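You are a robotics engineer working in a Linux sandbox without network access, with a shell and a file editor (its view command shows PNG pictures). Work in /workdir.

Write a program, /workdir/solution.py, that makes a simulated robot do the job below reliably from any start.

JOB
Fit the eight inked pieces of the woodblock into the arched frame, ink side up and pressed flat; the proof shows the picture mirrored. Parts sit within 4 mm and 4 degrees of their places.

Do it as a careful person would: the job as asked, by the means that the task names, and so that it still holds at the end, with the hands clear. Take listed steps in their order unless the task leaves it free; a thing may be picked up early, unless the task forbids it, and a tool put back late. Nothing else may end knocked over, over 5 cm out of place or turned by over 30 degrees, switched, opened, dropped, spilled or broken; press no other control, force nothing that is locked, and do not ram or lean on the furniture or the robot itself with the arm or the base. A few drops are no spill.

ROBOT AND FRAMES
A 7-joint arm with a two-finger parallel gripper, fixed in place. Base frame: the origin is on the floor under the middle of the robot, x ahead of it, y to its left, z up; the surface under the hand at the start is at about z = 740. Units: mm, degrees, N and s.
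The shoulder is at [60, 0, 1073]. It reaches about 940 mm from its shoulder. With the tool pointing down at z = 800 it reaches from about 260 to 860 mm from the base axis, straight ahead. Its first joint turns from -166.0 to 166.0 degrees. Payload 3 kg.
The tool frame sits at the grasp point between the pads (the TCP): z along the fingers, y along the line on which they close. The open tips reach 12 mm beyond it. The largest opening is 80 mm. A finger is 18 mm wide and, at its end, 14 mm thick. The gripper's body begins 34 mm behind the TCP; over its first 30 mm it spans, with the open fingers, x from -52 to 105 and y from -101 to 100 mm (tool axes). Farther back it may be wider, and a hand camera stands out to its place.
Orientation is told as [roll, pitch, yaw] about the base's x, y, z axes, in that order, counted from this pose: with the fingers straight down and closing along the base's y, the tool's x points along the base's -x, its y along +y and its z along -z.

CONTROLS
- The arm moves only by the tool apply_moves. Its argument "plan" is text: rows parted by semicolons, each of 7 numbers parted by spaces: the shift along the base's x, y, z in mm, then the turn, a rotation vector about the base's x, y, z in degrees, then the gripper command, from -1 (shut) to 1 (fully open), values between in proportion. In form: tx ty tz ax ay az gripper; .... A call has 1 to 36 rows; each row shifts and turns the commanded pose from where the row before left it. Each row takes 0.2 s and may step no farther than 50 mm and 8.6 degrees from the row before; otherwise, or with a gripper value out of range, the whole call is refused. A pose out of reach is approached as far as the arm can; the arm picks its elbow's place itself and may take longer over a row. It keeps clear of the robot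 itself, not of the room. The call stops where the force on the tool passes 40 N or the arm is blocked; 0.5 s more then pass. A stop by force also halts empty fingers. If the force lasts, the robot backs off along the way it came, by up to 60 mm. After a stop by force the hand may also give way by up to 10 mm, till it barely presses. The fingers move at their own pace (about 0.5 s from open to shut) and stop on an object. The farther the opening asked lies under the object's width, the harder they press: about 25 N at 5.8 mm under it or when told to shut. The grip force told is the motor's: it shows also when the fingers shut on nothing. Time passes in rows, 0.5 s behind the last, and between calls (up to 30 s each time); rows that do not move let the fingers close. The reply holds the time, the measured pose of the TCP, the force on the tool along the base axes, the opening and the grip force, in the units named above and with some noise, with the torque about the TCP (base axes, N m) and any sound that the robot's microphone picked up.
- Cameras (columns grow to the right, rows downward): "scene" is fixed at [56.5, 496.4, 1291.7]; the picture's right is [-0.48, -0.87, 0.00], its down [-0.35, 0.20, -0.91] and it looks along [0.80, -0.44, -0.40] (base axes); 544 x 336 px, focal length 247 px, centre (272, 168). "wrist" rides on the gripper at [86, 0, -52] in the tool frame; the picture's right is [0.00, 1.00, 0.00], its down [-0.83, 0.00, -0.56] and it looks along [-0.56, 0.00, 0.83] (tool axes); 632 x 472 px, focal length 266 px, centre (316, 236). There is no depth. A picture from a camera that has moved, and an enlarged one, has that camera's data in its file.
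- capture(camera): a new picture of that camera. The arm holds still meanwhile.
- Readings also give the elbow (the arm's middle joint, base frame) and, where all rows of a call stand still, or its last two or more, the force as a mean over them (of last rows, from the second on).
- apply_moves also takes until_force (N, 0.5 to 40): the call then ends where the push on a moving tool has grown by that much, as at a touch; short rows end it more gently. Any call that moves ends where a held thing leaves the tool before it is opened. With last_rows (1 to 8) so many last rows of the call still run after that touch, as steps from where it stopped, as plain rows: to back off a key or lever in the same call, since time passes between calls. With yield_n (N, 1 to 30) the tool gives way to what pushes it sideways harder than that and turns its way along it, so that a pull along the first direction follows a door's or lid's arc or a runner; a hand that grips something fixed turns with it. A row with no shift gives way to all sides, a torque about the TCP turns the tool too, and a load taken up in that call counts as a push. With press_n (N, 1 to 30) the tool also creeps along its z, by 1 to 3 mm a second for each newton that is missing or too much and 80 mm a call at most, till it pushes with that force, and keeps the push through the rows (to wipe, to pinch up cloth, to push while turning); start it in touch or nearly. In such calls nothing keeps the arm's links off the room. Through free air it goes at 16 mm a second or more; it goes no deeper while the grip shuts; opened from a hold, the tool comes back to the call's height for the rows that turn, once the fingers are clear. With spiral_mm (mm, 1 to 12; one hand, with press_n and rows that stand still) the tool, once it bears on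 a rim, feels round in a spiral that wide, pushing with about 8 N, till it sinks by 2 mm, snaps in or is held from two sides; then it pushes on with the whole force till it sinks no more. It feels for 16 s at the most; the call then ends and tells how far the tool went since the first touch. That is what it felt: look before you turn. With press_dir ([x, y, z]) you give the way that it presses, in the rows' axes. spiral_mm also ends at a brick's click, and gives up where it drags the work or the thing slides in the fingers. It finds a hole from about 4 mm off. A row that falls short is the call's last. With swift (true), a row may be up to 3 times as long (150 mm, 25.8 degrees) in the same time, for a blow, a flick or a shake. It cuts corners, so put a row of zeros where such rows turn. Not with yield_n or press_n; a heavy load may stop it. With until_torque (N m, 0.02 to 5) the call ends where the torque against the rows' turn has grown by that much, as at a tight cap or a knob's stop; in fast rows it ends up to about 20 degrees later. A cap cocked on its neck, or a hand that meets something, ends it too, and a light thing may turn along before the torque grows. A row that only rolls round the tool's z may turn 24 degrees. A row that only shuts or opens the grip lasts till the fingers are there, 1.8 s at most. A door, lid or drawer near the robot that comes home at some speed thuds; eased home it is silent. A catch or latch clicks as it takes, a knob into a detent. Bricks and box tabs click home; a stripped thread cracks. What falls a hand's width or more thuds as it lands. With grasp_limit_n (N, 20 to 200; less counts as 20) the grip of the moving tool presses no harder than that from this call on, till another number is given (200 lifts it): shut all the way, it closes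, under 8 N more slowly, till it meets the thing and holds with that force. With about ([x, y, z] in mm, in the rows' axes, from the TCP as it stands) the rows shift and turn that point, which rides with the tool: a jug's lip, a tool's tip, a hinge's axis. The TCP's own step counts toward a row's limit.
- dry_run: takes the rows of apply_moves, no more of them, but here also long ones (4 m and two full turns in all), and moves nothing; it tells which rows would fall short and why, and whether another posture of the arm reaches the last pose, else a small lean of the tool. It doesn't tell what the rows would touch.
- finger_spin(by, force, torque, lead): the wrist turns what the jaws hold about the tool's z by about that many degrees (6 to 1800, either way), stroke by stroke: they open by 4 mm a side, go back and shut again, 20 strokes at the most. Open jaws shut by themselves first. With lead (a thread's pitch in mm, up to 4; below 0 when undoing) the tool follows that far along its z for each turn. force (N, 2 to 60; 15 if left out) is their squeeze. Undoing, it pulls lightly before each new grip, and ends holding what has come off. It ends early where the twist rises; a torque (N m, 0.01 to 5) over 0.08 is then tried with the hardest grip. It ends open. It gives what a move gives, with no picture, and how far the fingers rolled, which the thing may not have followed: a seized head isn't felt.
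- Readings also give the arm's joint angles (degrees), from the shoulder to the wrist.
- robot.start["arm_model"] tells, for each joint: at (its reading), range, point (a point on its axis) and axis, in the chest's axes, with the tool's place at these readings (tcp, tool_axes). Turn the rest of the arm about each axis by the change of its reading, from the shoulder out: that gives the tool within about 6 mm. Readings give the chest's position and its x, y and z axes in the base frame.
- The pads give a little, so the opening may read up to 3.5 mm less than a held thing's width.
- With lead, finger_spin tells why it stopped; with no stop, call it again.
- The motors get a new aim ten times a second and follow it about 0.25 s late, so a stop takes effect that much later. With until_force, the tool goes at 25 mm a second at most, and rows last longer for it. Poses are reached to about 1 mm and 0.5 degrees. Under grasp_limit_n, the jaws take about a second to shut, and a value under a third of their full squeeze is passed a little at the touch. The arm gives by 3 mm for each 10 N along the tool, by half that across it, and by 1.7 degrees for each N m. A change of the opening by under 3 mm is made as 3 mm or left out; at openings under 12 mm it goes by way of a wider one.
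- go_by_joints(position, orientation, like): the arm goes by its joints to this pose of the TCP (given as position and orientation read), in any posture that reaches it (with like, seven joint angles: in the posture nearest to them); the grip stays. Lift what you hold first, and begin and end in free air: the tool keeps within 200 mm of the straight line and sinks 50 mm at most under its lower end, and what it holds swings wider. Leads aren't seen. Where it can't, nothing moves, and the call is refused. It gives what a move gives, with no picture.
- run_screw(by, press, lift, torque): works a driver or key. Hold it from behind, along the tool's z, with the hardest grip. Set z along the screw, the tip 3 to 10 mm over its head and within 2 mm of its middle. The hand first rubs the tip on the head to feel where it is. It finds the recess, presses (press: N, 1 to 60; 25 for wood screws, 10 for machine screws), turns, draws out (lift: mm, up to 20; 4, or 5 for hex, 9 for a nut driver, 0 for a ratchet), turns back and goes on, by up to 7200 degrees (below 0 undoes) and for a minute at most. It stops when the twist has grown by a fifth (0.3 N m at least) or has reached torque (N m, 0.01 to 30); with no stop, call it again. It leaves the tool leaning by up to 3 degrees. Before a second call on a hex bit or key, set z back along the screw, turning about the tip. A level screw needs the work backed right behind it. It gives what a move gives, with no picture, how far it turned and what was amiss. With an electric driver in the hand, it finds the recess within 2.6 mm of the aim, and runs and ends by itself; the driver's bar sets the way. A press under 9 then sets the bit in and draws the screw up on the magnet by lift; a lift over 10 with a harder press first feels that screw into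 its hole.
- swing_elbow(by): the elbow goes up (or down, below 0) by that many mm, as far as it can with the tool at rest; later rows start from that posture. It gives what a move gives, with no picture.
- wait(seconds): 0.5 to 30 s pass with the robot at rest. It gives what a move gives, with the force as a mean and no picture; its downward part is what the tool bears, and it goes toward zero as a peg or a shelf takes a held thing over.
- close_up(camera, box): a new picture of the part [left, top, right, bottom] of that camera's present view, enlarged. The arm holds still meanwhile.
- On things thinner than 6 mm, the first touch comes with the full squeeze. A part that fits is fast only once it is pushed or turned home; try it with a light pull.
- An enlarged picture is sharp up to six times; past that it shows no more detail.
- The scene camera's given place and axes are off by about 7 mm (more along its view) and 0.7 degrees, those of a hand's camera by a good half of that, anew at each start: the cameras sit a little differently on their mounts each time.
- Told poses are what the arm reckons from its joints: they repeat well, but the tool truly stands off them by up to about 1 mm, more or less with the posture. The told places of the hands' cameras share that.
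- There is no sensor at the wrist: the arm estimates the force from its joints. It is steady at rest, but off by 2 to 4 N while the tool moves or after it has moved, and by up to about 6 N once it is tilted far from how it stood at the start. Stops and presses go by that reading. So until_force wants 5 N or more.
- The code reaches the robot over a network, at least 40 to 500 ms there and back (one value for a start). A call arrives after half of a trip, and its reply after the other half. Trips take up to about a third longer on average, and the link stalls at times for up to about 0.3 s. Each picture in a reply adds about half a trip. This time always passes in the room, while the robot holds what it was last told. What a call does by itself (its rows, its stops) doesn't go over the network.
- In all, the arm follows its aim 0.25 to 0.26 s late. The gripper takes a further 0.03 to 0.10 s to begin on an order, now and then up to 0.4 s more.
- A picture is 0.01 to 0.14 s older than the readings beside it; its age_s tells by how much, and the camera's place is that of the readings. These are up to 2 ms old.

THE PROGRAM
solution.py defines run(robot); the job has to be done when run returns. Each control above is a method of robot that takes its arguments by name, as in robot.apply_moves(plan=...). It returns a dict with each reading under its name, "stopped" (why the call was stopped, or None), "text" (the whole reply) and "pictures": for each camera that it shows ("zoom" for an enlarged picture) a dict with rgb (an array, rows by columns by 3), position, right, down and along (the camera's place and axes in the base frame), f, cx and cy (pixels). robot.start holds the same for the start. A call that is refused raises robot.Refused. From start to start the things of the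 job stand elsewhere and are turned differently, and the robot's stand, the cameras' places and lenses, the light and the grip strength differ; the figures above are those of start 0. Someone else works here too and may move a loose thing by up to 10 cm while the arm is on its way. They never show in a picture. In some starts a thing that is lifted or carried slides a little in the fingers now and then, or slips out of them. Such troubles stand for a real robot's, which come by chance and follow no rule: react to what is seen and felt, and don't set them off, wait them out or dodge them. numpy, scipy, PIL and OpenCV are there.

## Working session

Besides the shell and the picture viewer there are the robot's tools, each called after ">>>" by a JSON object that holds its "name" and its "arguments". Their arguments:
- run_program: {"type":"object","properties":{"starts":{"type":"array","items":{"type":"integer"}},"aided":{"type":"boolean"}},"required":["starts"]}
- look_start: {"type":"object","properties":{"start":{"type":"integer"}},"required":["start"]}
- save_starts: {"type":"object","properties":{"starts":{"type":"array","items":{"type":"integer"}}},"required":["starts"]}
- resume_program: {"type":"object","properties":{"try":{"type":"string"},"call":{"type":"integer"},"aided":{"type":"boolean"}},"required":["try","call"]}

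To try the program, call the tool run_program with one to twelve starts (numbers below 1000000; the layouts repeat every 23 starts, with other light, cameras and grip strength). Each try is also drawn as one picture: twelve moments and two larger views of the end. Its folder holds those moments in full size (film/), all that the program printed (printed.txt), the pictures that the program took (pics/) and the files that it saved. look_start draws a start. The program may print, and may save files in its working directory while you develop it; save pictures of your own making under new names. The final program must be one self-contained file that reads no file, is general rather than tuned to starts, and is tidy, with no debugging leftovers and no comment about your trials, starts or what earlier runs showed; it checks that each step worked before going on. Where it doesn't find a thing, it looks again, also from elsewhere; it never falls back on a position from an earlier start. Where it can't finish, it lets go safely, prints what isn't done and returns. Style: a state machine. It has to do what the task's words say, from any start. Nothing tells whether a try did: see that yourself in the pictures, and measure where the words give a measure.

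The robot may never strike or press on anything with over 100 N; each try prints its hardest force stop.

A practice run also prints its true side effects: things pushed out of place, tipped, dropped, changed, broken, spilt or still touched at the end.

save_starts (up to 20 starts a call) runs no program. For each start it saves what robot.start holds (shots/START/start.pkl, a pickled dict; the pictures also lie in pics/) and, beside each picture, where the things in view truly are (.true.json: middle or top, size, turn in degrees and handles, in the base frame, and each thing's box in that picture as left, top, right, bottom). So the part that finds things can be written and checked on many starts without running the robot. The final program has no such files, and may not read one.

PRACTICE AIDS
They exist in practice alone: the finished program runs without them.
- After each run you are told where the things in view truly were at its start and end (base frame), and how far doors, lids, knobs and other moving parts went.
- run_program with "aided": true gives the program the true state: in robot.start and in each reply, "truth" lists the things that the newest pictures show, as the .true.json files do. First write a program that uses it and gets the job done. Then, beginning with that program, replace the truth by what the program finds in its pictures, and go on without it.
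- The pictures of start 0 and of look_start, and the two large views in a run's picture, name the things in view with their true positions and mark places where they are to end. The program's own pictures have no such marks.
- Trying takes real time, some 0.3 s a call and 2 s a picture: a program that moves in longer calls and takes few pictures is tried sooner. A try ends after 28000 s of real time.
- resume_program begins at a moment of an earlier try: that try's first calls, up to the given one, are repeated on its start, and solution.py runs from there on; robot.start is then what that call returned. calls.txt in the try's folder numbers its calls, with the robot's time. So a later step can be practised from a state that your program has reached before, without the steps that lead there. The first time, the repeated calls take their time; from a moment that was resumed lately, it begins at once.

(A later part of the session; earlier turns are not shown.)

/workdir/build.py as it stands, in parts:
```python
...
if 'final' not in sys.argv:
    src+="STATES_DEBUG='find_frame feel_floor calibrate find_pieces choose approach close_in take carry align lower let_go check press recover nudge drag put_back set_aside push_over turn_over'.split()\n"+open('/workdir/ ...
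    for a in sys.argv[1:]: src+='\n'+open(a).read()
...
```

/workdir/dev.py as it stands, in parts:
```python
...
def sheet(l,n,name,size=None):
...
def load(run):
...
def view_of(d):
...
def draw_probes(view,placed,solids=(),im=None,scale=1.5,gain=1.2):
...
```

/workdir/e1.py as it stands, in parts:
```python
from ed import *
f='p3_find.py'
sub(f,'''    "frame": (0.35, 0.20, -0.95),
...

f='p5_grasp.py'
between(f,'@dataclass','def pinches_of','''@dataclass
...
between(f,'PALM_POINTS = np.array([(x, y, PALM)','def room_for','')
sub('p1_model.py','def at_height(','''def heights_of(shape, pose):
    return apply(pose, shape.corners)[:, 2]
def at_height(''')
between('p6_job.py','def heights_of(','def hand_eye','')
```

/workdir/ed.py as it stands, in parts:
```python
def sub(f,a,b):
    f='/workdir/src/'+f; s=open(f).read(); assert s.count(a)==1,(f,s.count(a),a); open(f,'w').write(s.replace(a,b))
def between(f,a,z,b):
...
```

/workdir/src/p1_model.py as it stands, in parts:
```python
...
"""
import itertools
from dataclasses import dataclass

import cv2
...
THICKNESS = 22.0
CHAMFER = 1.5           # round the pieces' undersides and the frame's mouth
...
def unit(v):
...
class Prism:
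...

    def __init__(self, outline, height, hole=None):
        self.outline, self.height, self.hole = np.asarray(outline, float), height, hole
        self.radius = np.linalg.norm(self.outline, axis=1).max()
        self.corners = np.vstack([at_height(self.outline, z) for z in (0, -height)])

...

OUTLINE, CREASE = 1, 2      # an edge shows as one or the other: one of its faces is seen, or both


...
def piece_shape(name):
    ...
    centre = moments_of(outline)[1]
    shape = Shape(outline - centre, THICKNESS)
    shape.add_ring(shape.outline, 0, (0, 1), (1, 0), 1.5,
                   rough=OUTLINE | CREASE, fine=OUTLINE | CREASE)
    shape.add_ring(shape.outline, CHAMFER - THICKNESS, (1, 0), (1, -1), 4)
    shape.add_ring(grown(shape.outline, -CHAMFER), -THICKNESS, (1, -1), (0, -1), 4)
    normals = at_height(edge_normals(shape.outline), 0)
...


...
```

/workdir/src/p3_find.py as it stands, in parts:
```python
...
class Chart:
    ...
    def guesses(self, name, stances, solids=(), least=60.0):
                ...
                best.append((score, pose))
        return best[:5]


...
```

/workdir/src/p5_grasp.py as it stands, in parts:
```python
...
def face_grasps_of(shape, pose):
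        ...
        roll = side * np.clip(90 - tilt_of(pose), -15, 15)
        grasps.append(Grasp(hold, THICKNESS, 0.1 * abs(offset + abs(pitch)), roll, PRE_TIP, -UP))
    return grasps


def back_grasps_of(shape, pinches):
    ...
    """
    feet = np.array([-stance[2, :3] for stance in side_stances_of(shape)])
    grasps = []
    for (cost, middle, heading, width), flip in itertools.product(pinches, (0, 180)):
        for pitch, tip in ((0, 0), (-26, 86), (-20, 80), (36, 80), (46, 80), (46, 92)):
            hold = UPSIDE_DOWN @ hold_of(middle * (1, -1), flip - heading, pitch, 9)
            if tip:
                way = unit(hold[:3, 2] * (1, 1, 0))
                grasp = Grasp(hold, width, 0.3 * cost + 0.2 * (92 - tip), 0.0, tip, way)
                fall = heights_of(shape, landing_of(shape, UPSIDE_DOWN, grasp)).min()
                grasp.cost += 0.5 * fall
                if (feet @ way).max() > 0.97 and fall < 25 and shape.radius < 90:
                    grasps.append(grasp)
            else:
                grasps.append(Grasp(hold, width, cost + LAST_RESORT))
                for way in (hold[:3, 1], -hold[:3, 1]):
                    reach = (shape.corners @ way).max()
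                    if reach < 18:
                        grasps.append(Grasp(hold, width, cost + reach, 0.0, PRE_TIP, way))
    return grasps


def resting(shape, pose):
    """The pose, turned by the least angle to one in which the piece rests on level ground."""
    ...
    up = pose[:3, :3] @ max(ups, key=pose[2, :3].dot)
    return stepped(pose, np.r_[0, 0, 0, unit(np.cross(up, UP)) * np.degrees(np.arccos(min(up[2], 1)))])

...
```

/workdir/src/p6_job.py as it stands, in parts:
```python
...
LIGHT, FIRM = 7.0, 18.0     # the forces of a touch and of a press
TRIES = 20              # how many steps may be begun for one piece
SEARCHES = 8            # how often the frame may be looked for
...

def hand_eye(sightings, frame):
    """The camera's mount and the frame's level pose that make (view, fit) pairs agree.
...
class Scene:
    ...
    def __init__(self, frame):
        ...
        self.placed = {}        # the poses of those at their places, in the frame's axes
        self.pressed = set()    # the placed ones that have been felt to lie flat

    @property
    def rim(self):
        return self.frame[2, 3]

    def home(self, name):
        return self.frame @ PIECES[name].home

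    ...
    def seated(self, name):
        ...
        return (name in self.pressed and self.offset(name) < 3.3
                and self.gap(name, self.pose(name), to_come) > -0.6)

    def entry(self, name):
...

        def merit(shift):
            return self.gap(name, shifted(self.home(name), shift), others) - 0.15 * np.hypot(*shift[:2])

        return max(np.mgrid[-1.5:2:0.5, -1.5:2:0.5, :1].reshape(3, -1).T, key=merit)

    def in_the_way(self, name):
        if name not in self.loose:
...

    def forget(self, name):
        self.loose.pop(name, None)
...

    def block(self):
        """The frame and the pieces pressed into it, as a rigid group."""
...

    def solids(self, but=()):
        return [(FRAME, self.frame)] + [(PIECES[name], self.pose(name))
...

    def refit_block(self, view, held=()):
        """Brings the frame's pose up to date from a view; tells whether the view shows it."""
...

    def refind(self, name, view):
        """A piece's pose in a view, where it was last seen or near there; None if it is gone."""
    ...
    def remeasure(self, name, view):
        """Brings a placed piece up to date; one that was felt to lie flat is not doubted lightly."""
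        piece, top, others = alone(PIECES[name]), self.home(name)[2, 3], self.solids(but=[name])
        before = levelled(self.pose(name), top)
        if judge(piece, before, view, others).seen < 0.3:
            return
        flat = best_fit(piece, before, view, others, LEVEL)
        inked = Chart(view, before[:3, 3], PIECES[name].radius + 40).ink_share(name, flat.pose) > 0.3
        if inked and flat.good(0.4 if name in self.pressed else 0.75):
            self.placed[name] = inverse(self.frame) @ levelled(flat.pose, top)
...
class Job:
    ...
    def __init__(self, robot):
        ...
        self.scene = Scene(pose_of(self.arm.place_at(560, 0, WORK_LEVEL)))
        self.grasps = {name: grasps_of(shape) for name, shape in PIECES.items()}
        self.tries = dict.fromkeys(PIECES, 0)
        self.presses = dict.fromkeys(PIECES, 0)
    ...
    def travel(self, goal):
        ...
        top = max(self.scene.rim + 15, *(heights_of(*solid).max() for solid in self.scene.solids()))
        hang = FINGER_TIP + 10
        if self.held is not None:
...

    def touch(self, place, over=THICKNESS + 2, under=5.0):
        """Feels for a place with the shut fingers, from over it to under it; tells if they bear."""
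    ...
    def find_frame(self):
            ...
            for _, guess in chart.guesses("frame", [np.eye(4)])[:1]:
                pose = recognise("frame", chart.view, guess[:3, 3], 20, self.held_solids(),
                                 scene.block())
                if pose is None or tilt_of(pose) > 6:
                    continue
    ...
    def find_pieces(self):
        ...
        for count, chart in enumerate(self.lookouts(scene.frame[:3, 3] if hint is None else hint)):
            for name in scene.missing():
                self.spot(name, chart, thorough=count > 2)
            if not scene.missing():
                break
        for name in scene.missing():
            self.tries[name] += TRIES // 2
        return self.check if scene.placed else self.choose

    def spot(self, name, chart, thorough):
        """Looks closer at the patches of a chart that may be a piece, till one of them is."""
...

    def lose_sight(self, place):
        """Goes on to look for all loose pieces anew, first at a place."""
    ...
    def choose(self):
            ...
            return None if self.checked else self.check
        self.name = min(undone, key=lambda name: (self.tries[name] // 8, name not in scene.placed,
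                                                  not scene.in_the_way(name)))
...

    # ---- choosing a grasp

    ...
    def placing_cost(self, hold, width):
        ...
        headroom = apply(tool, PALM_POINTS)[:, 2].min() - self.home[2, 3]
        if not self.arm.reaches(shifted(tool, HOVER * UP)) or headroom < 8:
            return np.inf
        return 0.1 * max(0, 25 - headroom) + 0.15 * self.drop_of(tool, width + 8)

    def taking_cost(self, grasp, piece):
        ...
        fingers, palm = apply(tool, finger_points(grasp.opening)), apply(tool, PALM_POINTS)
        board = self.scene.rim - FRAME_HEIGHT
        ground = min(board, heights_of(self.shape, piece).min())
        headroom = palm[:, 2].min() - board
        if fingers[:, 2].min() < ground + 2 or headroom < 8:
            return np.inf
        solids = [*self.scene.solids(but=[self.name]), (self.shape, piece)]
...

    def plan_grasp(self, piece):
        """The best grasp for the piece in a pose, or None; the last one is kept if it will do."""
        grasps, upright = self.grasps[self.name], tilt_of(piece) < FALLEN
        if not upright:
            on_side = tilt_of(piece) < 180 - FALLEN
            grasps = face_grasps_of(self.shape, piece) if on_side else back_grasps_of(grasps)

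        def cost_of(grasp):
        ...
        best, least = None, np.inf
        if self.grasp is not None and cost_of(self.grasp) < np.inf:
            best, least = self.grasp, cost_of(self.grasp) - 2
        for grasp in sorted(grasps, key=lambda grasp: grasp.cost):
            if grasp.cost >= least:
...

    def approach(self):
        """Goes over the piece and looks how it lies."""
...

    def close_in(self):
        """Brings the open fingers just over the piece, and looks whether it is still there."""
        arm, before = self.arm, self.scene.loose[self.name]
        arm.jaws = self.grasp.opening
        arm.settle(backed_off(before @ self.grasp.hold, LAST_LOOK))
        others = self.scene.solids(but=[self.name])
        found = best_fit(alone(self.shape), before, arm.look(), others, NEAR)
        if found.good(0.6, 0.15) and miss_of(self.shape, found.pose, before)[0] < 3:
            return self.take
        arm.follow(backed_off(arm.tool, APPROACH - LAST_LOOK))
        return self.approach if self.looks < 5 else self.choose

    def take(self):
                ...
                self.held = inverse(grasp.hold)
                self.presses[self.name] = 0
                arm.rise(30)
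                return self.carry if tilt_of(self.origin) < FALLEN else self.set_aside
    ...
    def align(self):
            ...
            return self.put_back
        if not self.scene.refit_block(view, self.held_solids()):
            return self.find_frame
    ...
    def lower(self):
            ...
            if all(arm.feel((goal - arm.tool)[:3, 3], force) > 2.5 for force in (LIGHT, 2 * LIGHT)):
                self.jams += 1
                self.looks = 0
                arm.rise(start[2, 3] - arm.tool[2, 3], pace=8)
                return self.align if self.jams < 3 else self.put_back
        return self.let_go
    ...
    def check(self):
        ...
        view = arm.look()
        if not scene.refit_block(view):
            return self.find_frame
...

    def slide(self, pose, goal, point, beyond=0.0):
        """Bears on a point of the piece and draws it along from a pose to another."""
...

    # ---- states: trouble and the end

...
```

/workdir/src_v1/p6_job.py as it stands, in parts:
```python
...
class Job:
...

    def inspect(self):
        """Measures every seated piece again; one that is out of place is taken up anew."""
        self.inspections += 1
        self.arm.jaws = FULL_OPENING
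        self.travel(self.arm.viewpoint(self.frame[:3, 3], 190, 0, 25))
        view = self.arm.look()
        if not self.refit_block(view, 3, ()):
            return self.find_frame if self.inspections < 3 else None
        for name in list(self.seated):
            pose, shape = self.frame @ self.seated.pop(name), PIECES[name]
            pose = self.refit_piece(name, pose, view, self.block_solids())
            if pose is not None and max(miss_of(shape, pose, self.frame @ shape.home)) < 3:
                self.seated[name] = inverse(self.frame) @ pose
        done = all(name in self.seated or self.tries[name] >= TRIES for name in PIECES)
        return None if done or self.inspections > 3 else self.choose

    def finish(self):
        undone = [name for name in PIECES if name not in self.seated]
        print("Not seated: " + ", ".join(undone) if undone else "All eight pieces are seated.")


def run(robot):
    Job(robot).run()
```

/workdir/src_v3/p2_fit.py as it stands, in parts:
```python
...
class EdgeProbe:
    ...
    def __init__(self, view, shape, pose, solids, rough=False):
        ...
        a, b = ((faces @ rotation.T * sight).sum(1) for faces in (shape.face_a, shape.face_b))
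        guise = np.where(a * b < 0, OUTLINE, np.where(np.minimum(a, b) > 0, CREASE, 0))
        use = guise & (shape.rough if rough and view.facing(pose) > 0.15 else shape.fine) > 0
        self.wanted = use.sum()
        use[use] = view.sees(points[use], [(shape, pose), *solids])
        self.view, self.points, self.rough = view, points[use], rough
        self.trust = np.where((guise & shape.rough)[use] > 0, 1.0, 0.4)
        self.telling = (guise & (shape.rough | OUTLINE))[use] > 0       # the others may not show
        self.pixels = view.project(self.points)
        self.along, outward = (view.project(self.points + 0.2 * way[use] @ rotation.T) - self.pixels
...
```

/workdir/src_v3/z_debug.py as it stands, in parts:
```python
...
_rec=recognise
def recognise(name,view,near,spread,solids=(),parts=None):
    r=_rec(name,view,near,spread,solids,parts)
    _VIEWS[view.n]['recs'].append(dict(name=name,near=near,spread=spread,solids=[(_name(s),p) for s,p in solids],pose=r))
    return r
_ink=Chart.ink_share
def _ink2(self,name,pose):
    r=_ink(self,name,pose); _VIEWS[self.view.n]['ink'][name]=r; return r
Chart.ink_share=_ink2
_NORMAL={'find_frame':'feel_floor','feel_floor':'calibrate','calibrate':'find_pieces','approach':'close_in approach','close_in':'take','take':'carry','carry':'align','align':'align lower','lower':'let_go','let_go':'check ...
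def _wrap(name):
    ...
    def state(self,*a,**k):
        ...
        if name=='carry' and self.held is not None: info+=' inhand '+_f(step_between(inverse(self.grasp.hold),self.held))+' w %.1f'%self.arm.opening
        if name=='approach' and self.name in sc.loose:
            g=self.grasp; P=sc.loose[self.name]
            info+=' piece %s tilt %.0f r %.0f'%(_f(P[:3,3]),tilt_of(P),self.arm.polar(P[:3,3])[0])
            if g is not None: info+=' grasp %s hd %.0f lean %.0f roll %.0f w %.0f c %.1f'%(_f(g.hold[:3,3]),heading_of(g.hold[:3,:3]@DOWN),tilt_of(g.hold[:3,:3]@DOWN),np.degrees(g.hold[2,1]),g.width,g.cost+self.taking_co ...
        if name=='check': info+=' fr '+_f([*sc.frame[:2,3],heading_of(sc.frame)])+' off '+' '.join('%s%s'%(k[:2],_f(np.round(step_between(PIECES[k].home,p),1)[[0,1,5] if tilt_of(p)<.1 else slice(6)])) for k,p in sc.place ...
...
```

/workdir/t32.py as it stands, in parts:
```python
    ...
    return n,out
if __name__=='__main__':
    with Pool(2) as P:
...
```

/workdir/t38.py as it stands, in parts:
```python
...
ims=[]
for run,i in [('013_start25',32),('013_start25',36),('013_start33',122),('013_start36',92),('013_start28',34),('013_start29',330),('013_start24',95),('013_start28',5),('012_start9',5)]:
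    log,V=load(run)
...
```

```bash
cd /workdir; cat > e2.py <<'E'
from ed import *
f='p5_grasp.py'
between(f,'''    feet = np.array([-stance''','def resting(','''    feet = np.array([-stance[2, :3] for stance in side_stances_of(shape)])
    grasps = []
    for (cost, middle, heading, width), flip in itertools.product(pinches, (0, 180)):
        holds = {pitch: UPSIDE_DOWN @ hold_of(middle * (1, -1), flip - heading, pitch, 9)
                 for pitch in (0, -26, -20, 36, 46)}
        grasps.append(Grasp(holds[0], width, cost + LAST_RESORT))
        across = holds[0][:3, 1]
        if np.ptp(shape.corners @ across) < 35:
            grasps += [Grasp(holds[0], width, cost + (shape.corners @ way).max(), 0, PRE_TIP, way)
                       for way in (across, -across)]
            continue
        for pitch, tip in ((-26, 86), (-20, 80), (36, 80), (46, 80), (46, 92)):
            way = unit(holds[pitch][:3, 2] * (1, 1, 0))
            grasp = Grasp(holds[pitch], width, 0.3 * cost + 0.2 * (92 - tip), 0, tip, way)
            fall = heights_of(shape, landing_of(shape, UPSIDE_DOWN, grasp)).min()
            grasp.cost += 0.5 * fall + 50 * (1 - (feet @ way).max())
            if grasp.cost < 15:
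                grasps.append(grasp)
    return grasps


''')
sub(f,'''    return stepped(pose, np.r_[0, 0, 0, unit(np.cross(up, UP)) * np.degrees(np.arccos(min(up[2], 1)))])''',
'''    angle = np.degrees(np.arccos(min(up[2], 1)))
    return stepped(pose, np.r_[0, 0, 0, angle * unit(np.cross(up, UP))])''')
sub(f,'0.1 * abs(offset + abs(pitch))','0.1 * (abs(offset) + abs(pitch))')

f='p6_job.py'
sub(f,'''TRIES = 20 ''','''NUDGES = 3              # how often a piece is nudged to make room for others
TRIES = 20 ''')
sub(f,'''        self.pressed = set()    # the placed ones that have been felt to lie flat
''','''        self.pressed = set()    # the placed ones that have been felt to lie flat
        self.nudges = Counter()
''')
sub('p1_model.py','import itertools\n','import itertools\nfrom collections import Counter\n')
sub(f,'''    def home(self, name):
        return self.frame @''','''    @property
    def board(self):
        return self.rim - FRAME_HEIGHT

    def home(self, name):
        return self.frame @''')
sub(f,'''                and self.gap(name, self.pose(name), to_come) > -0.6)
''','''                and (self.nudges[name] >= NUDGES or self.gap(name, self.pose(name), to_come) > -0.6))
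''')
sub(f,'''        def merit(shift):
            return self.gap(name, shifted(self.home(name), shift), others) - 0.15 * np.hypot(*shift[:2])
''','''        def merit(shift):
            pose = shifted(self.home(name), shift)
            return self.gap(name, pose, others) - 0.15 * np.linalg.norm(shift)
''')
between(f,'    def in_the_way(','    def forget(','''    def urgency(self, name):
        """First come the placed pieces that nothing lies on, then the loose ones in the frame."""
        if name in self.placed:
            over = apply(self.pose(name), press_points(PIECES[name]) + 17 * UP)
            return 3 if room_for(over, self.solids(but=self.placed)) > 15 else 1
        if name in self.loose:
            corners = apply(inverse(self.frame) @ self.loose[name], PIECES[name].corners)
            return 2 * (signed_distance(FRAME.hole, corners[:, :2]).min() < 5)
        return 0

''')
between(f,'    def block(self)','    def solids(','')
between(f,'    def refit_block(','    def refind(','''    def refit_frame(self, view, along_with=(), held=()):
        """Brings the frame's pose up to date from a view; tells whether the view shows it.

        Some placed pieces may be fitted along with it, as one rigid group.
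        """
        parts = alone(FRAME) + [(PIECES[name], pose) for name, pose in self.placed.items()
                                if name in along_with]
        found = fit(parts, self.frame, view, LEVEL, 3, [*self.solids(but=along_with)[1:], *held])
        if found.good(0.55, 0.1):
            self.frame = levelled(found.pose, self.rim)
        return found.good(0.55, 0.1)

''')
sub(f,'''        """Brings a placed piece up to date; one that was felt to lie flat is not doubted lightly."""
        piece, top, others = alone(PIECES[name]), self.home(name)[2, 3], self.solids(but=[name])
        before = levelled(self.pose(name), top)
        if judge(piece, before, view, others).seen < 0.3:
            return
        flat = best_fit(piece, before, view, others, LEVEL)
        inked = Chart(view, before[:3, 3], PIECES[name].radius + 40).ink_share(name, flat.pose) > 0.3
''','''        """Brings a placed piece up to date; one that was felt to lie flat is hardly doubted."""
        shape, top, others = PIECES[name], self.home(name)[2, 3], self.solids(but=[name])
        before = levelled(self.pose(name), top)
        if judge(alone(shape), before, view, others).seen < 0.65:
            return
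        flat = best_fit(alone(shape), before, view, others, LEVEL)
        inked = Chart(view, before[:3, 3], shape.radius + 40).share(name, shape, flat.pose) > 0.3
''')
sub(f,'''        self.grasps = {name: grasps_of(shape) for name, shape in PIECES.items()}
''','''        pinches = {name: pinches_of(shape) for name, shape in PIECES.items()}
        self.grasps = {name: grasps_of(pinches[name]) for name in PIECES}
        self.back_grasps = {name: back_grasps_of(PIECES[name], pinches[name]) for name in PIECES}
''')
between(f,'        hang = FINGER_TIP + 10','    def touch(','''        points = np.vstack([PALM_POINTS, (0, 0, FINGER_TIP + 10)])
        if self.held is not None:
            points = np.vstack([points, apply(self.held, self.shape.corners)])
        hang = max(-(points @ tool[2, :3]).min() for tool in (self.arm.tool, goal))
        self.arm.travel(goal, top + 12 + hang)

''')
sub(f,'''                pose = recognise("frame", chart.view, guess[:3, 3], 20, self.held_solids(),
                                 scene.block())
''','''                inside = [(PIECES[name], levelled(guess, scene.rim) @ pose)
                          for name, pose in scene.placed.items()]
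                pose = recognise("frame", chart.view, guess[:3, 3], 20, inside + self.held_solids())
''')
between(f,'''            for name in scene.missing():
                self.spot(name, chart, thorough''','            if not scene.missing():','''            for name in scene.missing():
                self.spot(name, chart, name)
            for name in scene.missing():
                if count > 2 or name == self.name:
                    self.spot(name, chart, WOOD)
''')
between(f,'    def spot(self','    def lose_sight(','''    def spot(self, name, chart, colour):
        """Looks closer at a chart's patches of a colour, till one of them is the piece."""
        shape, known = PIECES[name], self.scene.solids()
        places = chart.patches(colour, shape, known)
        for place in [place for place in places if 230 < self.arm.polar(place)[0] < 940][:3]:
            view = self.arm.look_closer(chart.view, place, shape.radius + 35)
            pose = recognise(name, view, place, 25, known)
            if pose is not None and -35 < pose[2, 3] - self.scene.rim < 70:
                return self.scene.note(name, pose)

''')
between(f,'        self.name = min(undone','    # ---- choosing a grasp','''        self.name = min(undone, key=lambda name: (self.tries[name] // 8, -scene.urgency(name)))
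        self.tries[self.name] += 1
        self.grasp, self.looks, self.jams, self.checked = None, 0, 0, False
        if self.name in scene.placed:
            return self.nudge if self.name in scene.pressed else self.press
        if self.name not in scene.loose:
            return self.find_pieces
        return self.inspect if on_side(scene.loose[self.name]) else self.approach

''')
sub(f,'def hand_eye(','''def on_side(pose):
    return FALLEN <= tilt_of(pose) < 180 - FALLEN


def hand_eye(''')
sub(f,'or headroom < 8:\n            return np.inf\n        return 0.1 * max(0, 25 - headroom) + 0.15','or headroom < HEADROOM:\n            return np.inf\n        return 0.1 * max(0, 25 - headroom) + 0.15')
sub(f,'''        board = self.scene.rim - FRAME_HEIGHT
        ground = min(board, heights_of(self.shape, piece).min())
        headroom = palm[:, 2].min() - board
        if fingers[:, 2].min() < ground + 2 or headroom < 8:
''','''        ground = min(self.scene.board, heights_of(self.shape, piece).min())
        headroom = palm[:, 2].min() - self.scene.board
        if fingers[:, 2].min() < ground + 2 or headroom < HEADROOM:
''')
sub(f,'''        if not upright:
            on_side = tilt_of(piece) < 180 - FALLEN
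            grasps = face_grasps_of(self.shape, piece) if on_side else back_grasps_of(grasps)
''','''        if on_side(piece):
            grasps = face_grasps_of(self.shape, piece)
        elif not upright:
            grasps = self.back_grasps[self.name]
''')
sub(f,'''        if self.grasp is not None and cost_of(self.grasp) < np.inf:
            best, least = self.grasp, cost_of(self.grasp) - 2
''','''        if keep is not None and cost_of(keep) < np.inf:
            best, least = keep, cost_of(keep) - 2
''')
sub(f,'''    def plan_grasp(self, piece):
        """The best grasp for the piece in a pose, or None; the last one is kept if it will do."""''','''    def plan_grasp(self, piece, keep=None):
        """The best grasp for the piece in a pose, or None; one may be kept if it will do."""''')
between(f,'    def approach(self)','    def close_in(','''    def inspect(self):
        """Looks at a face of a piece that stands on its side, to tell its ink from its back."""
        arm, before = self.arm, self.scene.loose[self.name]
        place = before[:3, 3]
        twist = wrapped(2 * (np.degrees(np.arctan2(*before[1::-1, 2])) - arm.polar(place)[1])) / 2
        arm.jaws = FULL_OPENING
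        self.travel(arm.viewpoint(place, 240, twist, -5))
        pose = recognise(self.name, arm.look(), place, 30, self.scene.solids(but=[self.name]))
        if pose is not None:
            self.scene.loose[self.name] = pose
        return self.approach

    def approach(self):
        """Goes over the piece and looks how it lies."""
        arm, before = self.arm, self.scene.loose[self.name]
        grasp = self.grasp = self.plan_grasp(before, keep=self.grasp)
        arm.jaws = FULL_OPENING
        self.travel(arm.viewpoint(before[:3, 3], 190) if grasp is None
                    else backed_off(before @ grasp.hold, APPROACH))
        pose = self.scene.refind(self.name, arm.look())
        if pose is None:
            return self.lose_sight(before[:3, 3])
        self.scene.loose[self.name] = pose
        self.looks += 1
        if distance(before, pose)[1] > FALLEN or self.looks > 5:
            return self.choose
        if distance(before, pose)[0] > 20 or self.plan_grasp(pose, keep=grasp) is not grasp:
            return self.approach
        return self.drag if grasp is None else self.close_in

''')
sub(f,'''        arm.jaws = self.grasp.opening
        arm.settle(backed_off(before @ self.grasp.hold, LAST_LOOK))
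        others = self.scene.solids(but=[self.name])
        found = best_fit(alone(self.shape), before, arm.look(), others, NEAR)
        if found.good(0.6, 0.15) and miss_of(self.shape, found.pose, before)[0] < 3:
            return self.take
        arm.follow(backed_off(arm.tool, APPROACH - LAST_LOOK))
        return self.approach if self.looks < 5 else self.choose
''','''        goal, others = backed_off(before @ self.grasp.hold, LAST_LOOK), self.scene.solids([self.name])
        arm.jaws = self.grasp.opening
        arm.settle(goal)
        found = best_fit(alone(self.shape), before, arm.look(), others, NEAR)
        if max(distance(arm.tool, goal)) > 2.5:
            self.grasp.cost += 5
        elif found.good(0.6, 0.15) and miss_of(self.shape, found.pose, before)[0] < 3:
            return self.take
        arm.follow(backed_off(arm.tool, APPROACH - LAST_LOOK))
        return self.approach
''')
sub(f,'''                self.presses[self.name] = 0
                arm.rise(30)''','''                self.presses[self.name] = self.scene.nudges[self.name] = 0
                arm.rise(30)''')
sub(f,'self.scene.refit_block(view, self.held_solids())','self.scene.refit_frame(view, self.scene.pressed, self.held_solids())')
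sub(f,'scene.refit_block(view):','scene.refit_frame(view):')
sub(f,'''                self.jams += 1
                self.looks = 0
''','''                self.jams += 1
                self.looks = 0
                self.scene.nudges.clear()
''')
between(f,'    def slide(self','    # ---- states: trouble and the end','''    def slide(self, place, move, beyond=0.0):
        """Bears on the top of a piece at a place, and draws it along by a level move."""
        arm = self.arm
        if self.touch(place, under=THICKNESS):
            end = move @ arm.tool
            way = unit(end[:3, 3] - arm.tool[:3, 3])
            arm.follow(shifted(end, beyond * way), pace=3, press_n=LIGHT)
        arm.rise(20)

    def nudge(self):
        """Slides a piece that lies a little beside its place toward it."""
        pose, points = self.scene.pose(self.name), press_points(self.shape)
        worst = np.linalg.norm(apply(pose - self.home, points), axis=1).argmax()
        self.scene.nudges[self.name] += 1
        self.slide(apply(pose, points[worst]), self.home @ inverse(pose), beyond=1.0)
        return self.check

    def free_moves(self, poses, way, lengths):
        """Level moves after which the piece is free in some poses, and can be taken in the last.

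        The shortest and those most nearly along a way come first.
        """
        others, moves = self.scene.solids(but=[self.name]), []
        outline = along_outline(self.shape.outline, 8)[0]
        outline = np.vstack([at_height(outline, z) for z in (-2, 2 - THICKNESS)])
        for length, veer, spin in itertools.product(lengths, range(-135, 181, 45),
                                                    (0, -45, 45, -90, 90)):
            step = np.r_[length * turn(UP, veer) @ way, spin * UP]
            move = stepped(poses[0], step) @ inverse(poses[0])
            room = room_for(np.vstack([apply(move @ pose, outline) for pose in poses]), others)
            if room > 4 and 380 < self.arm.polar((move @ poses[-1])[:3, 3])[0] < 780:
                moves.append((length + 0.2 * abs(veer) + 0.3 * abs(spin) - 3 * min(room, 20), move))
        for _, move in sorted(moves, key=lambda entry: entry[0])[:60]:
            grasp = self.plan_grasp(move @ poses[-1])
            if grasp is not None and grasp.cost < LAST_RESORT:
                yield move

    def grounded(self, piece):
        """The pose in which the piece would come to rest if it stood on the board."""
        piece = resting(self.shape, piece)
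        return shifted(piece, (self.scene.board - heights_of(self.shape, piece).min()) * UP)

    def drag(self):
        """Slides a piece that the fingers can't take to where they can."""
        piece = self.scene.loose[self.name]
        landing = self.grounded(piece)
        if self.scene.urgency(self.name):
            landing = shifted(landing, (FRAME_HEIGHT - POCKET_DEPTH) * UP)
        slope = piece[:3, :3] @ landing[2, :3]
        way = slope if slope[2] < 0.985 else self.arm.shoulder - piece[:3, 3]
        move = next(self.free_moves([landing], unit(way * (1, 1, 0)), (30, 60, 90)), None)
        if move is None:
            self.tries[self.name] += 7
            return self.choose
        middle = apply(piece, press_points(self.shape)[0] - THICKNESS / 2 * UP)
        self.slide(np.r_[middle[:2], heights_of(self.shape, piece).max() - 5], move)
        return self.lose_sight((move @ piece)[:3, 3])

    def set_down(self, pose, opening=14.0):
        """Sets the held piece down about in a pose, by feel, and opens the fingers by so much."""
        arm, board = self.arm, self.scene.board
        self.travel(shifted(pose, 18 * UP) @ inverse(self.held))
        foot = heights_of(self.shape, arm.tool @ self.held).min()
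        palm = apply(arm.tool, PALM_POINTS)[:, 2].min()
        arm.feel(-min(foot - board + 18, palm - board - 3) * UP, force=6, pace=2)
        pose, self.held = arm.tool @ self.held, None
        arm.set_jaws(arm.opening + opening)
        return pose

    def put_back(self):
        """Returns the held piece to where it lay, to take it afresh."""
        self.grasp.cost += 2
        pose = self.set_down(self.origin)
        self.arm.rise(40)
        return self.lose_sight(pose[:3, 3])

    def set_aside(self):
        """Sets a fallen piece down where it has room, tipped toward the next side of it."""
        arm, grasp = self.arm, self.grasp
        way = resting(self.shape, self.origin)[:3, :3] @ grasp.way
        landing = shifted(landing_of(self.shape, self.origin, grasp), self.scene.board * UP)
        fallen = self.grounded(tipped(self.shape, landing, way, 90 - grasp.tip))
        for move in self.free_moves([landing, fallen], np.array([1, 0, 0]), (0, 40, 80, 130, 190)):
            if self.taking_cost(grasp, move @ landing) < np.inf:
                break
        else:
            return self.put_back
        self.origin = self.set_down(move @ landing, 5 if grasp.tip == PRE_TIP else 14)
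        if grasp.tip == PRE_TIP:
            return self.push_over
        arm.follow(backed_off(arm.tool, 50), pace=10)
        return self.lose_sight(self.origin[:3, 3])

    def push_over(self):
        """Leads the top of the piece over its lower edge with one finger, till it falls."""
        arm, piece, grasp = self.arm, self.origin, self.grasp
        forward = piece[:3, :3] @ grasp.way
        way, start = unit(forward * (1, 1, 0)), arm.tool
        edge = min(apply(piece, self.shape.corners), key=lambda corner: corner[2])
        fingertip = apply(start, FINGER_TIP * UP) - forward * arm.opening / 2
        contact = apply(inverse(piece), fingertip + forward * (arm.opening - grasp.width) / 2)
        path = []
        for angle in range(0, 60, 6):
            pose = tipped(self.shape, piece, way, angle)
            path.append(shifted(start, apply(pose, contact) - fingertip + way * angle / 12))
            if angle > 12 and (apply(pose, -THICKNESS / 2 * UP) - edge) @ way > 6:
                break
        arm.follow(*path, pace=3)
        arm.set_jaws(FULL_OPENING / 2)
        arm.rise(50, pace=10)
        return self.lose_sight(edge)

''')
f='z_debug.py'
sub(f,'''def recognise(name,view,near,spread,solids=(),parts=None):
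    r=_rec(name,view,near,spread,solids,parts)''','''def recognise(name,view,near,spread,solids=()):
    r=_rec(name,view,near,spread,solids)''')
sub(f,'''_ink=Chart.ink_share
def _ink2(self,name,pose):
    r=_ink(self,name,pose); _VIEWS[self.view.n]['ink'][name]=r; return r
Chart.ink_share=_ink2''','''_ink=Chart.share
def _ink2(self,name,shape,pose):
    r=_ink(self,name,shape,pose); _VIEWS[self.view.n]['ink'][name]=r; return r
Chart.share=_ink2''')
sub(f,"if name=='approach' and self.name in sc.loose:","if name in('approach','inspect') and self.name in sc.loose:")
sub(f,"g.width,g.cost+self.taking_cost(g,P))","g.width,g.cost+self.taking_cost(g,P))+(' tip %d'%g.tip if g.tip else '')")
E
python e2.py; sed -i 's/turn_over/inspect/' build.py; python build.py; time python t32.py 013 | cut -c1-100 | head -70
```

```text
1802 lines
46
24 67 find_pieces tree old None False new 9.4 90
24 72 find_pieces tree old 6.4 179 new 6.4 179
24 91 find_pieces tree old 7.7 165 new 25.0 176
24 94 approach tree old None False new 15.5 159
24 112 find_pieces tree old None False new 9.5 156
46
25 33 find_pieces low house old None False new 13.6 24
25 53 find_pieces tree old None False new 6.7 172
25 127 find_pieces tree old None False new 695.4 90
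25 181 find_pieces tree old None False new 696.1 90
45
68
28 6 find_pieces street old 276.4 90 new None False
28 18 approach street old 277.2 86 new None False
28 42 find_pieces street old 251.8 83 new None False
28 46 approach street old 252.9 88 new None False
28 47 approach street old 268.4 90 new None False
28 48 approach street old 270.9 87 new None False
28 57 find_pieces street old 277.4 79 new None False
28 61 approach street old 269.4 87 new None False
28 62 approach street old 278.9 79 new None False
28 63 approach street old 268.7 85 new None False
28 73 find_pieces street old 261.6 76 new None False
28 78 approach street old 283.0 84 new None False
28 87 find_pieces street old 245.3 76 new None False
28 91 approach street old 279.5 85 new None False
28 101 find_pieces street old 254.4 77 new None False
28 114 find_pieces street old 255.1 77 new None False
28 126 find_pieces street old 271.4 178 new None False
28 155 find_pieces street old 260.9 80 new None False
28 181 find_pieces street old 247.9 80 new None False
28 208 find_pieces street old 248.2 80 new None False
28 234 find_pieces street old 246.2 80 new None False
28 244 find_pieces street old None False new 25.2 172
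28 245 find_pieces street old 248.4 80 new None False
28 255 find_pieces street old 254.8 80 new None False
28 265 find_pieces street old 15.5 178 new 15.5 178
28 275 find_pieces street old 252.7 80 new None False
28 285 find_pieces street old 241.0 87 new None False
28 306 find_pieces street old 273.0 84 new None False
46
26
54
33 36 approach street old 12.6 90 new 6.9 156
33 37 approach street old 8.4 90 new 8.3 90
33 48 find_pieces street old None False new 12.2 86
33 55 find_pieces street old 1.8 178 new 7.9 177
33 56 approach street old 20.3 90 new 20.3 90
33 57 approach street old 16.0 83 new 16.6 83
33 74 find_pieces street old 82.7 89 new 138.5 87
33 88 find_pieces street old 75.5 78 new None False
33 101 find_pieces street old 75.4 94 new None False
33 133 find_pieces street old None False new 11.6 87
33 135 find_pieces street old 1.8 178 new 11.1 155
46
36 97 find_pieces day sky old None False new 15.1 160
36 99 find_pieces day sky old None False new 780.1 90
36 123 find_pieces day sky old None False new 16.6 163
36 147 find_pieces day sky old 1.0 179 new 2.5 162
36 198 find_pieces day sky old None False new 8.8 166
real	5m39.640s
user	11m3.120s
sys	0m1.619s
```

```bash
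cd /workdir; cat > e3.py <<'E'
from ed import *
f='p1_model.py'
sub(f,'''OUTLINE, CREASE = 1, 2      # an edge shows as one or the other: one of its faces is seen, or both
''','''# The guises of an edge: one of its faces is seen, both are, or both are with the ink down.
OUTLINE, CREASE, REAR_CREASE = 1, 2, 4
''')
sub(f,'''(1, 0), (1, -1), 4)
''','''(1, 0), (1, -1), 4,
                   fine=OUTLINE | REAR_CREASE)
''')
f='p2_fit.py'
sub(f,'''        guise = np.where(a * b < 0, OUTLINE, np.where(np.minimum(a, b) > 0, CREASE, 0))
        use = guise & (shape.rough if rough and view.facing(pose) > 0.15 else shape.fine) > 0
''','''        crease = CREASE if pose[2, 2] > -0.6 else 0 if rough else REAR_CREASE
        guise = np.where(a * b < 0, OUTLINE, np.where(np.minimum(a, b) > 0, crease, 0))
        use = guise & (shape.rough if rough and view.facing(pose) > 0.15 else shape.fine) > 0
''')
sub(f,'''        self.telling = (guise & (shape.rough | OUTLINE))[use] > 0       # the others may not show
''','''        self.telling = (guise & (shape.rough | ~CREASE))[use] > 0       # the others may not show
''')
sub('p3_find.py','return best[:5]','return best[:max(5, 2 * len(stances) - 4)]')
E
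python e3.py; cat > t39.py <<'E'
from dev import *
from multiprocessing import Pool
def one(a):
    run,i=a.split(':'); log,V=load('013_start'+run if '_' not in run else run); d=V[int(i)]; v=view_of(d); r=d['recs'][0]; sol=[(SHAPES[k],q) for k,q in r['solids']]
    t0=time.time(); p=recognise(r['name'],v,r['near'],r['spread'],sol); sh=PIECES[r['name']]; t=d['truth'].get(r['name']+' piece'); c=(sh.outline.min(0)+sh.outline.max(0))/2
    s='%s %s true tilt %s: %.1fs '%(a,r['name'],t['tilt'],time.time()-t0)
    if p is not None: s+='tilt %.0f err %s match %.2f seen %.2f'%(tilt_of(p),apply(p,np.r_[c,-11])-t['centre'],judge(alone(sh),p,v,sol).match,judge(alone(sh),p,v,sol).seen)
    im=draw_probes(v,[] if p is None else [(sh,p)],sol,scale=1); cv2.putText(im,a,(5,20),0,.7,(0,255,255),2)
    return s,im
if __name__=='__main__':
    with Pool(2) as P: R=P.map(one,sys.argv[1:])
    for s,_ in R: print(s)
    sheet([im for _,im in R],3,'a.png',(632,472))
E
python t39.py 24:67 24:91 25:127 36:99 33:74 33:48 33:135 36:147 36:97
```

```text
24:67 tree true tilt 180: 5.0s tilt 90 err [-6.67 -4.31  5.07] match 0.74 seen 0.88
24:91 tree true tilt 156: 8.4s tilt 174 err [ -7.13  20.   -20.77] match 0.79 seen 0.75
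25:127 tree true tilt 170: 0.7s tilt 90 err [-629.2   296.07   -3.77] match 0.92 seen 0.73
36:99 day sky true tilt 180: 2.0s tilt 90 err [-738.81 -250.02   11.54] match 0.92 seen 0.79
33:74 street true tilt 180: 5.3s tilt 87 err [ 33.59 -89.63 100.07] match 0.80 seen 0.65
33:48 street true tilt 180: 3.6s tilt 86 err [ 3.41  2.58 11.47] match 0.96 seen 0.83
33:135 street true tilt 180: 6.1s tilt 177 err [-1.21 -0.8   2.48] match 0.87 seen 0.73
36:147 day sky true tilt 180: 4.5s 
36:97 day sky true tilt 180: 5.4s 
```

View /workdir/v/a.png

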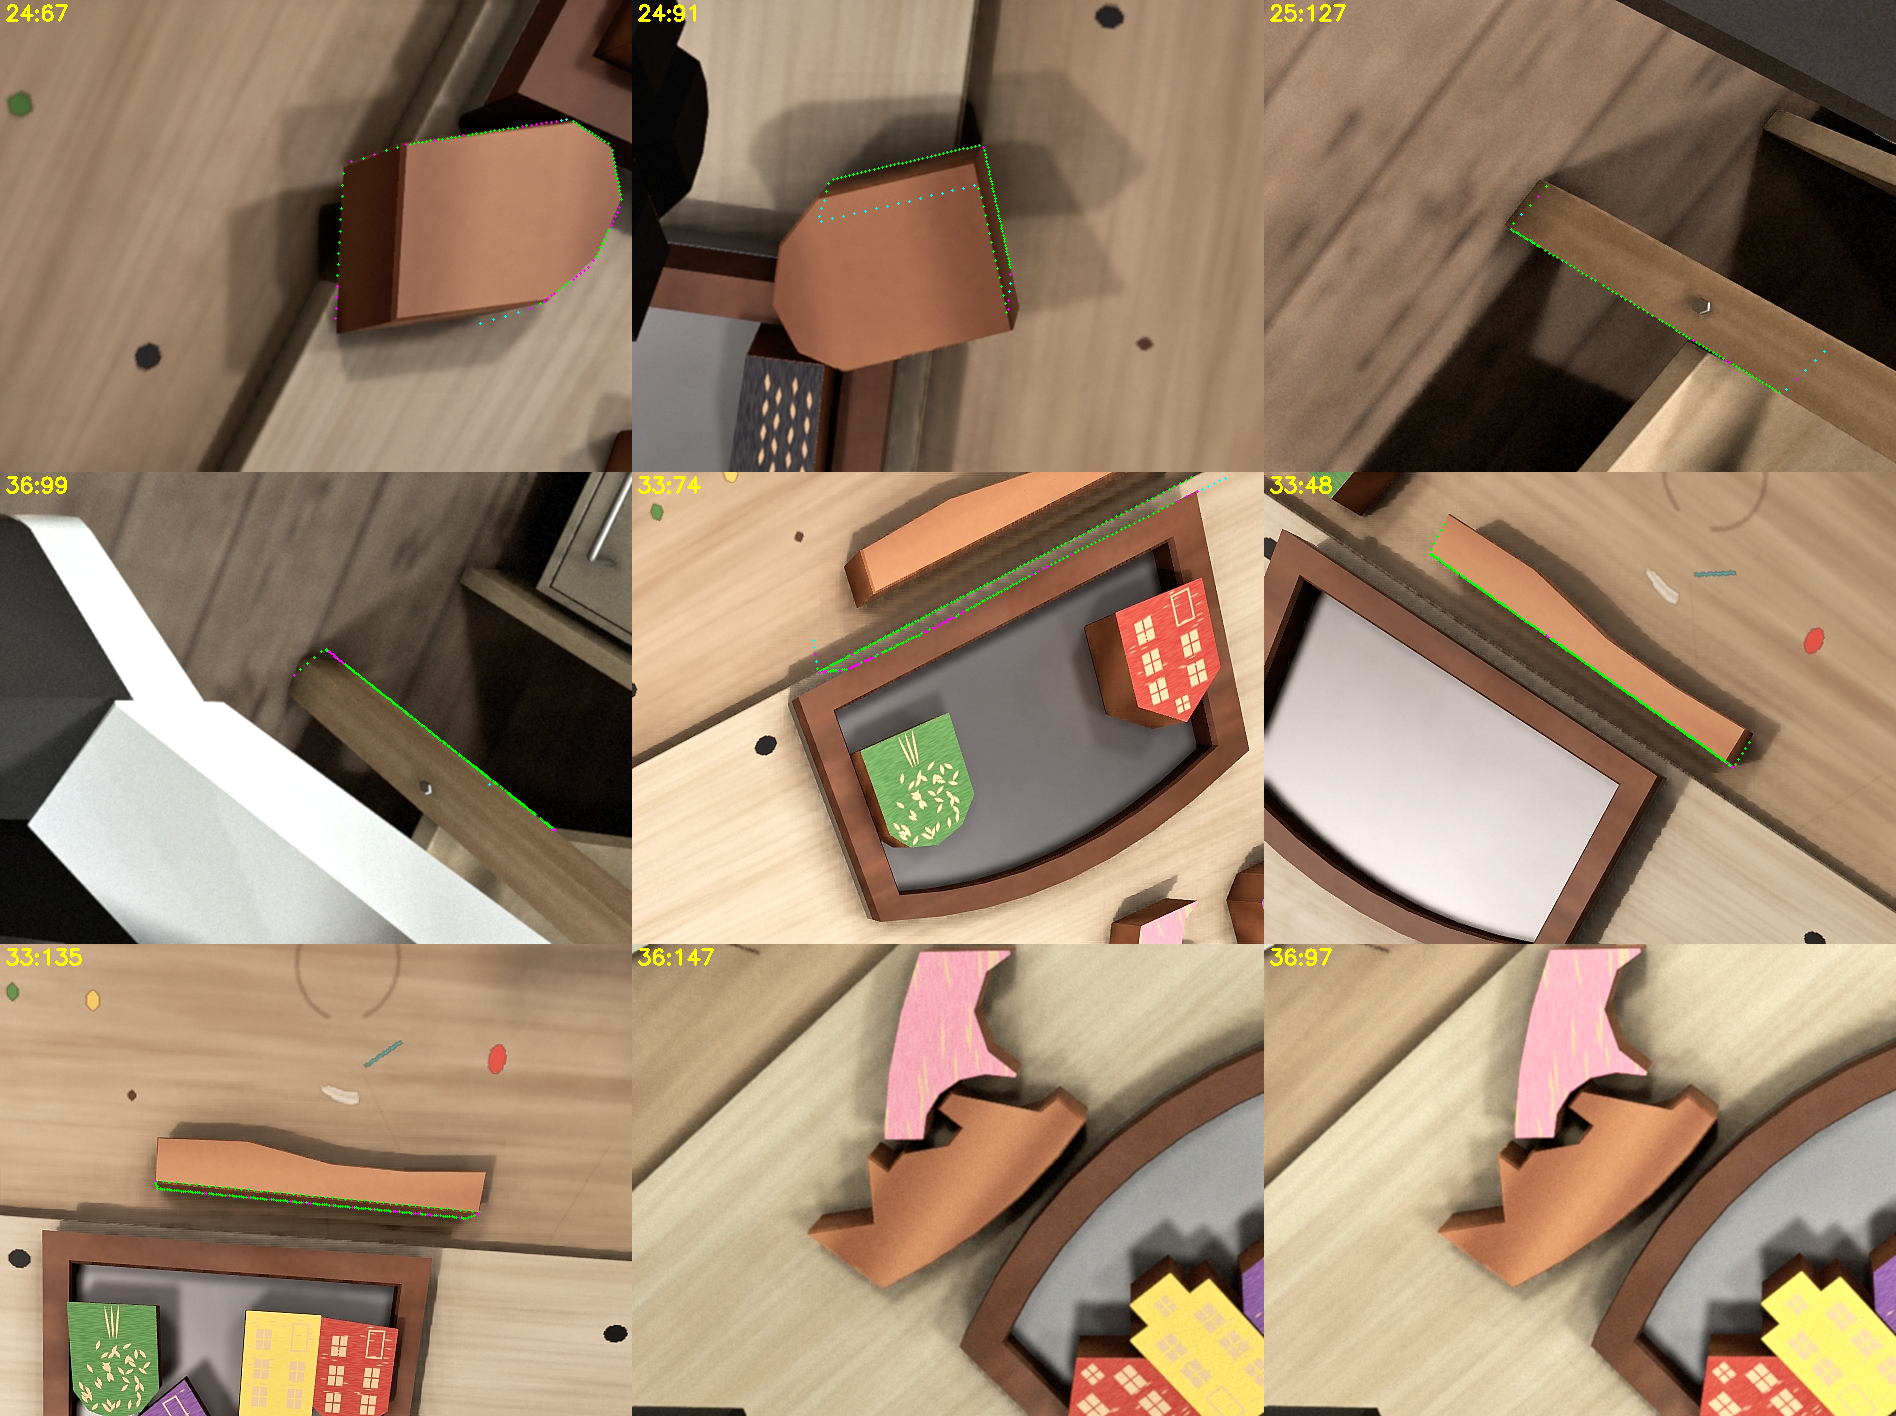

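```bash
cd /workdir; cat > e4.py <<'E'
from ed import *
f='p1_model.py'
sub(f,'''    def __init__(self, outline, height, hole=None):
        super().__init__(outline, height, hole)
''','''    def __init__(self, outline, height, hole=None, chamfer=0.0):
        super().__init__(outline, height, hole)
        self.core = Prism(outline, height - chamfer, hole)      # what may hide its own edges
''')
sub(f,'Shape(outline - centre, THICKNESS)','Shape(outline - centre, THICKNESS, chamfer=CHAMFER)')
sub(f,'''(1, 0), (1, -1), 4,
''','''(1, 0), (1, -1), 3,
''')
sub(f,'(1, -1), (0, -1), 4)','(1, -1), (0, -1), 3)')
sub('p2_fit.py','[(shape, pose), *solids])','[(shape.core, pose), *solids])')
E
python e4.py;  python t39.py 24:67 24:91 25:127 36:99 33:74 33:48 33:135 36:147 36:97 24:94 24:112 25:53 28:244 28:22 33:56
```

```text
24:67 tree true tilt 180: 4.9s 
24:91 tree true tilt 156: 4.0s tilt 155 err [ 0.36 -0.59  0.95] match 0.92 seen 0.99
25:127 tree true tilt 170: 1.7s tilt 90 err [-637.94  296.79    2.59] match 0.84 seen 1.00
36:99 day sky true tilt 180: 2.2s tilt 90 err [-738.81 -250.02   11.54] match 0.92 seen 0.75
33:74 street true tilt 180: 4.2s tilt 89 err [ 33.67 -84.82 102.41] match 0.71 seen 0.73
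33:48 street true tilt 180: 5.2s tilt 86 err [ 2.96  5.26 19.44] match 0.82 seen 1.00
33:135 street true tilt 180: 11.9s tilt 167 err [-2.06 -3.99 -2.73] match 0.81 seen 1.00
36:147 day sky true tilt 180: 6.2s 
36:97 day sky true tilt 180: 5.9s 
24:94 tree true tilt 156: 6.2s tilt 159 err [-0.57 -0.87 -0.24] match 0.77 seen 0.99
24:112 tree true tilt 142: 7.5s 
25:53 tree true tilt 171: 1.0s tilt 172 err [ 0.21  0.04 -3.32] match 0.93 seen 0.94
28:244 street true tilt 180: 6.6s tilt 174 err [ -5.97  14.14 -20.85] match 0.75 seen 1.00
28:22 street true tilt 90: 3.6s tilt 82 err [-0.01  0.81  5.  ] match 0.94 seen 1.00
33:56 street true tilt 180: 7.5s tilt 177 err [-0.13 -0.53 -4.75] match 0.87 seen 0.84
```

```bash
cd /workdir; cat > t40.py <<'E'
from dev import *
from multiprocessing import Pool
def one(a):
    run,i=a.split(':'); log,V=load('013_start'+run if '_' not in run else run); d=V[int(i)]; v=view_of(d); r=d['recs'][0]; sol=[(SHAPES[k],q) for k,q in r['solids']]
    name=r['name']; sh=PIECES[name]; t=d['truth'].get(name+' piece'); c=(sh.outline.min(0)+sh.outline.max(0))/2
    ch=Chart(v,r['near'],sh.radius+sh.height+r['spread']); s=a+' near %s true %s\n'%(r['near'],t['centre']); cands=[]
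    for st in stances_of(sh)[2:]:
        for sc,p in ch.guesses(name,st,sol):
            f=fit(alone(sh),p,v,FREE,4,sol); g=best_of([f,best_fit(alone(sh),p,v,sol),best_fit(alone(sh),f.pose,v,sol)])
            s+='  %.0f t%.0f>%.0f %.2f/%.2f'%(sc,tilt_of(p),tilt_of(g.pose),f.match,g.match)
            if abs(tilt_of(g.pose)-t['tilt'])<30: cands.append(g)
        s+='\n'
    im=draw_probes(v,[(sh,best_of(cands).pose)] if cands else [],sol,scale=1.5); cv2.putText(im,a,(5,20),0,.7,(0,255,255),2)
    return s,im
if __name__=='__main__':
    with Pool(2) as P: R=P.map(one,sys.argv[1:])
    for s,_ in R: print(s,end='')
    sheet([im for _,im in R],2,'a.png')
E
python t40.py 24:67 36:147 33:48 33:135
```

```text
24:67 near [ 509.83 -268.66  768.2 ] true [546.0, -251.0, 763.0]
  1344 t90>90 0.48/0.70  1309 t90>82 0.31/0.46  1253 t90>88 0.23/0.25  1246 t90>96 0.37/0.45  1243 t90>92 0.48/0.49  1235 t90>92 0.42/0.44  1231 t90>89 0.24/0.38  1206 t90>91 0.15/0.19  1174 t90>101 0.21/0.46  1173 t90>88 0.24/0.38
  1257 t158>161 0.38/0.39  1236 t158>150 0.28/0.31  1200 t158>163 0.38/0.38  1182 t158>156 0.17/0.26  1177 t158>156 0.36/0.51  1159 t158>159 0.21/0.25  1158 t158>162 0.42/0.42  1156 t158>153 0.23/0.32
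36:147 near [687.95 -32.1  767.9 ] true [693.0, -34.0, 763.0]
  1907 t180>179 0.60/0.60  1570 t90>87 0.25/0.28
  1889 t158>162 0.42/0.45  1856 t158>164 0.50/0.52  1813 t158>159 0.49/0.50  1796 t158>179 0.62/0.62  1682 t158>179 0.59/0.60  1664 t158>165 0.42/0.50  1476 t158>165 0.15/0.21  1457 t158>157 0.23/0.25
33:48 near [524.16  98.59 768.  ] true [486.0, 84.0, 751.0]
  1578 t90>86 0.80/0.82  1560 t90>86 0.63/0.75
  1341 t158>170 0.57/0.60  1339 t158>170 0.29/0.30  1151 t158>170 0.26/0.30  1081 t158>170 0.45/0.55  1044 t158>160 0.27/0.63  1028 t158>166 0.23/0.31
33:135 near [491.11  80.7  768.  ] true [486.0, 84.0, 751.0]
  2031 t180>167 0.80/0.80  1878 t90>94 0.51/0.52  1864 t180>176 0.31/0.50  1845 t90>91 0.25/0.37  1600 t90>90 0.44/0.52
  2003 t158>167 0.81/0.81  1992 t158>162 0.66/0.67  1953 t158>175 0.74/0.79  1941 t158>160 0.37/0.39  1928 t158>168 0.72/0.80  1922 t158>165 0.64/0.69  1920 t158>164 0.40/0.44  1895 t158>157 0.61/0.63
```

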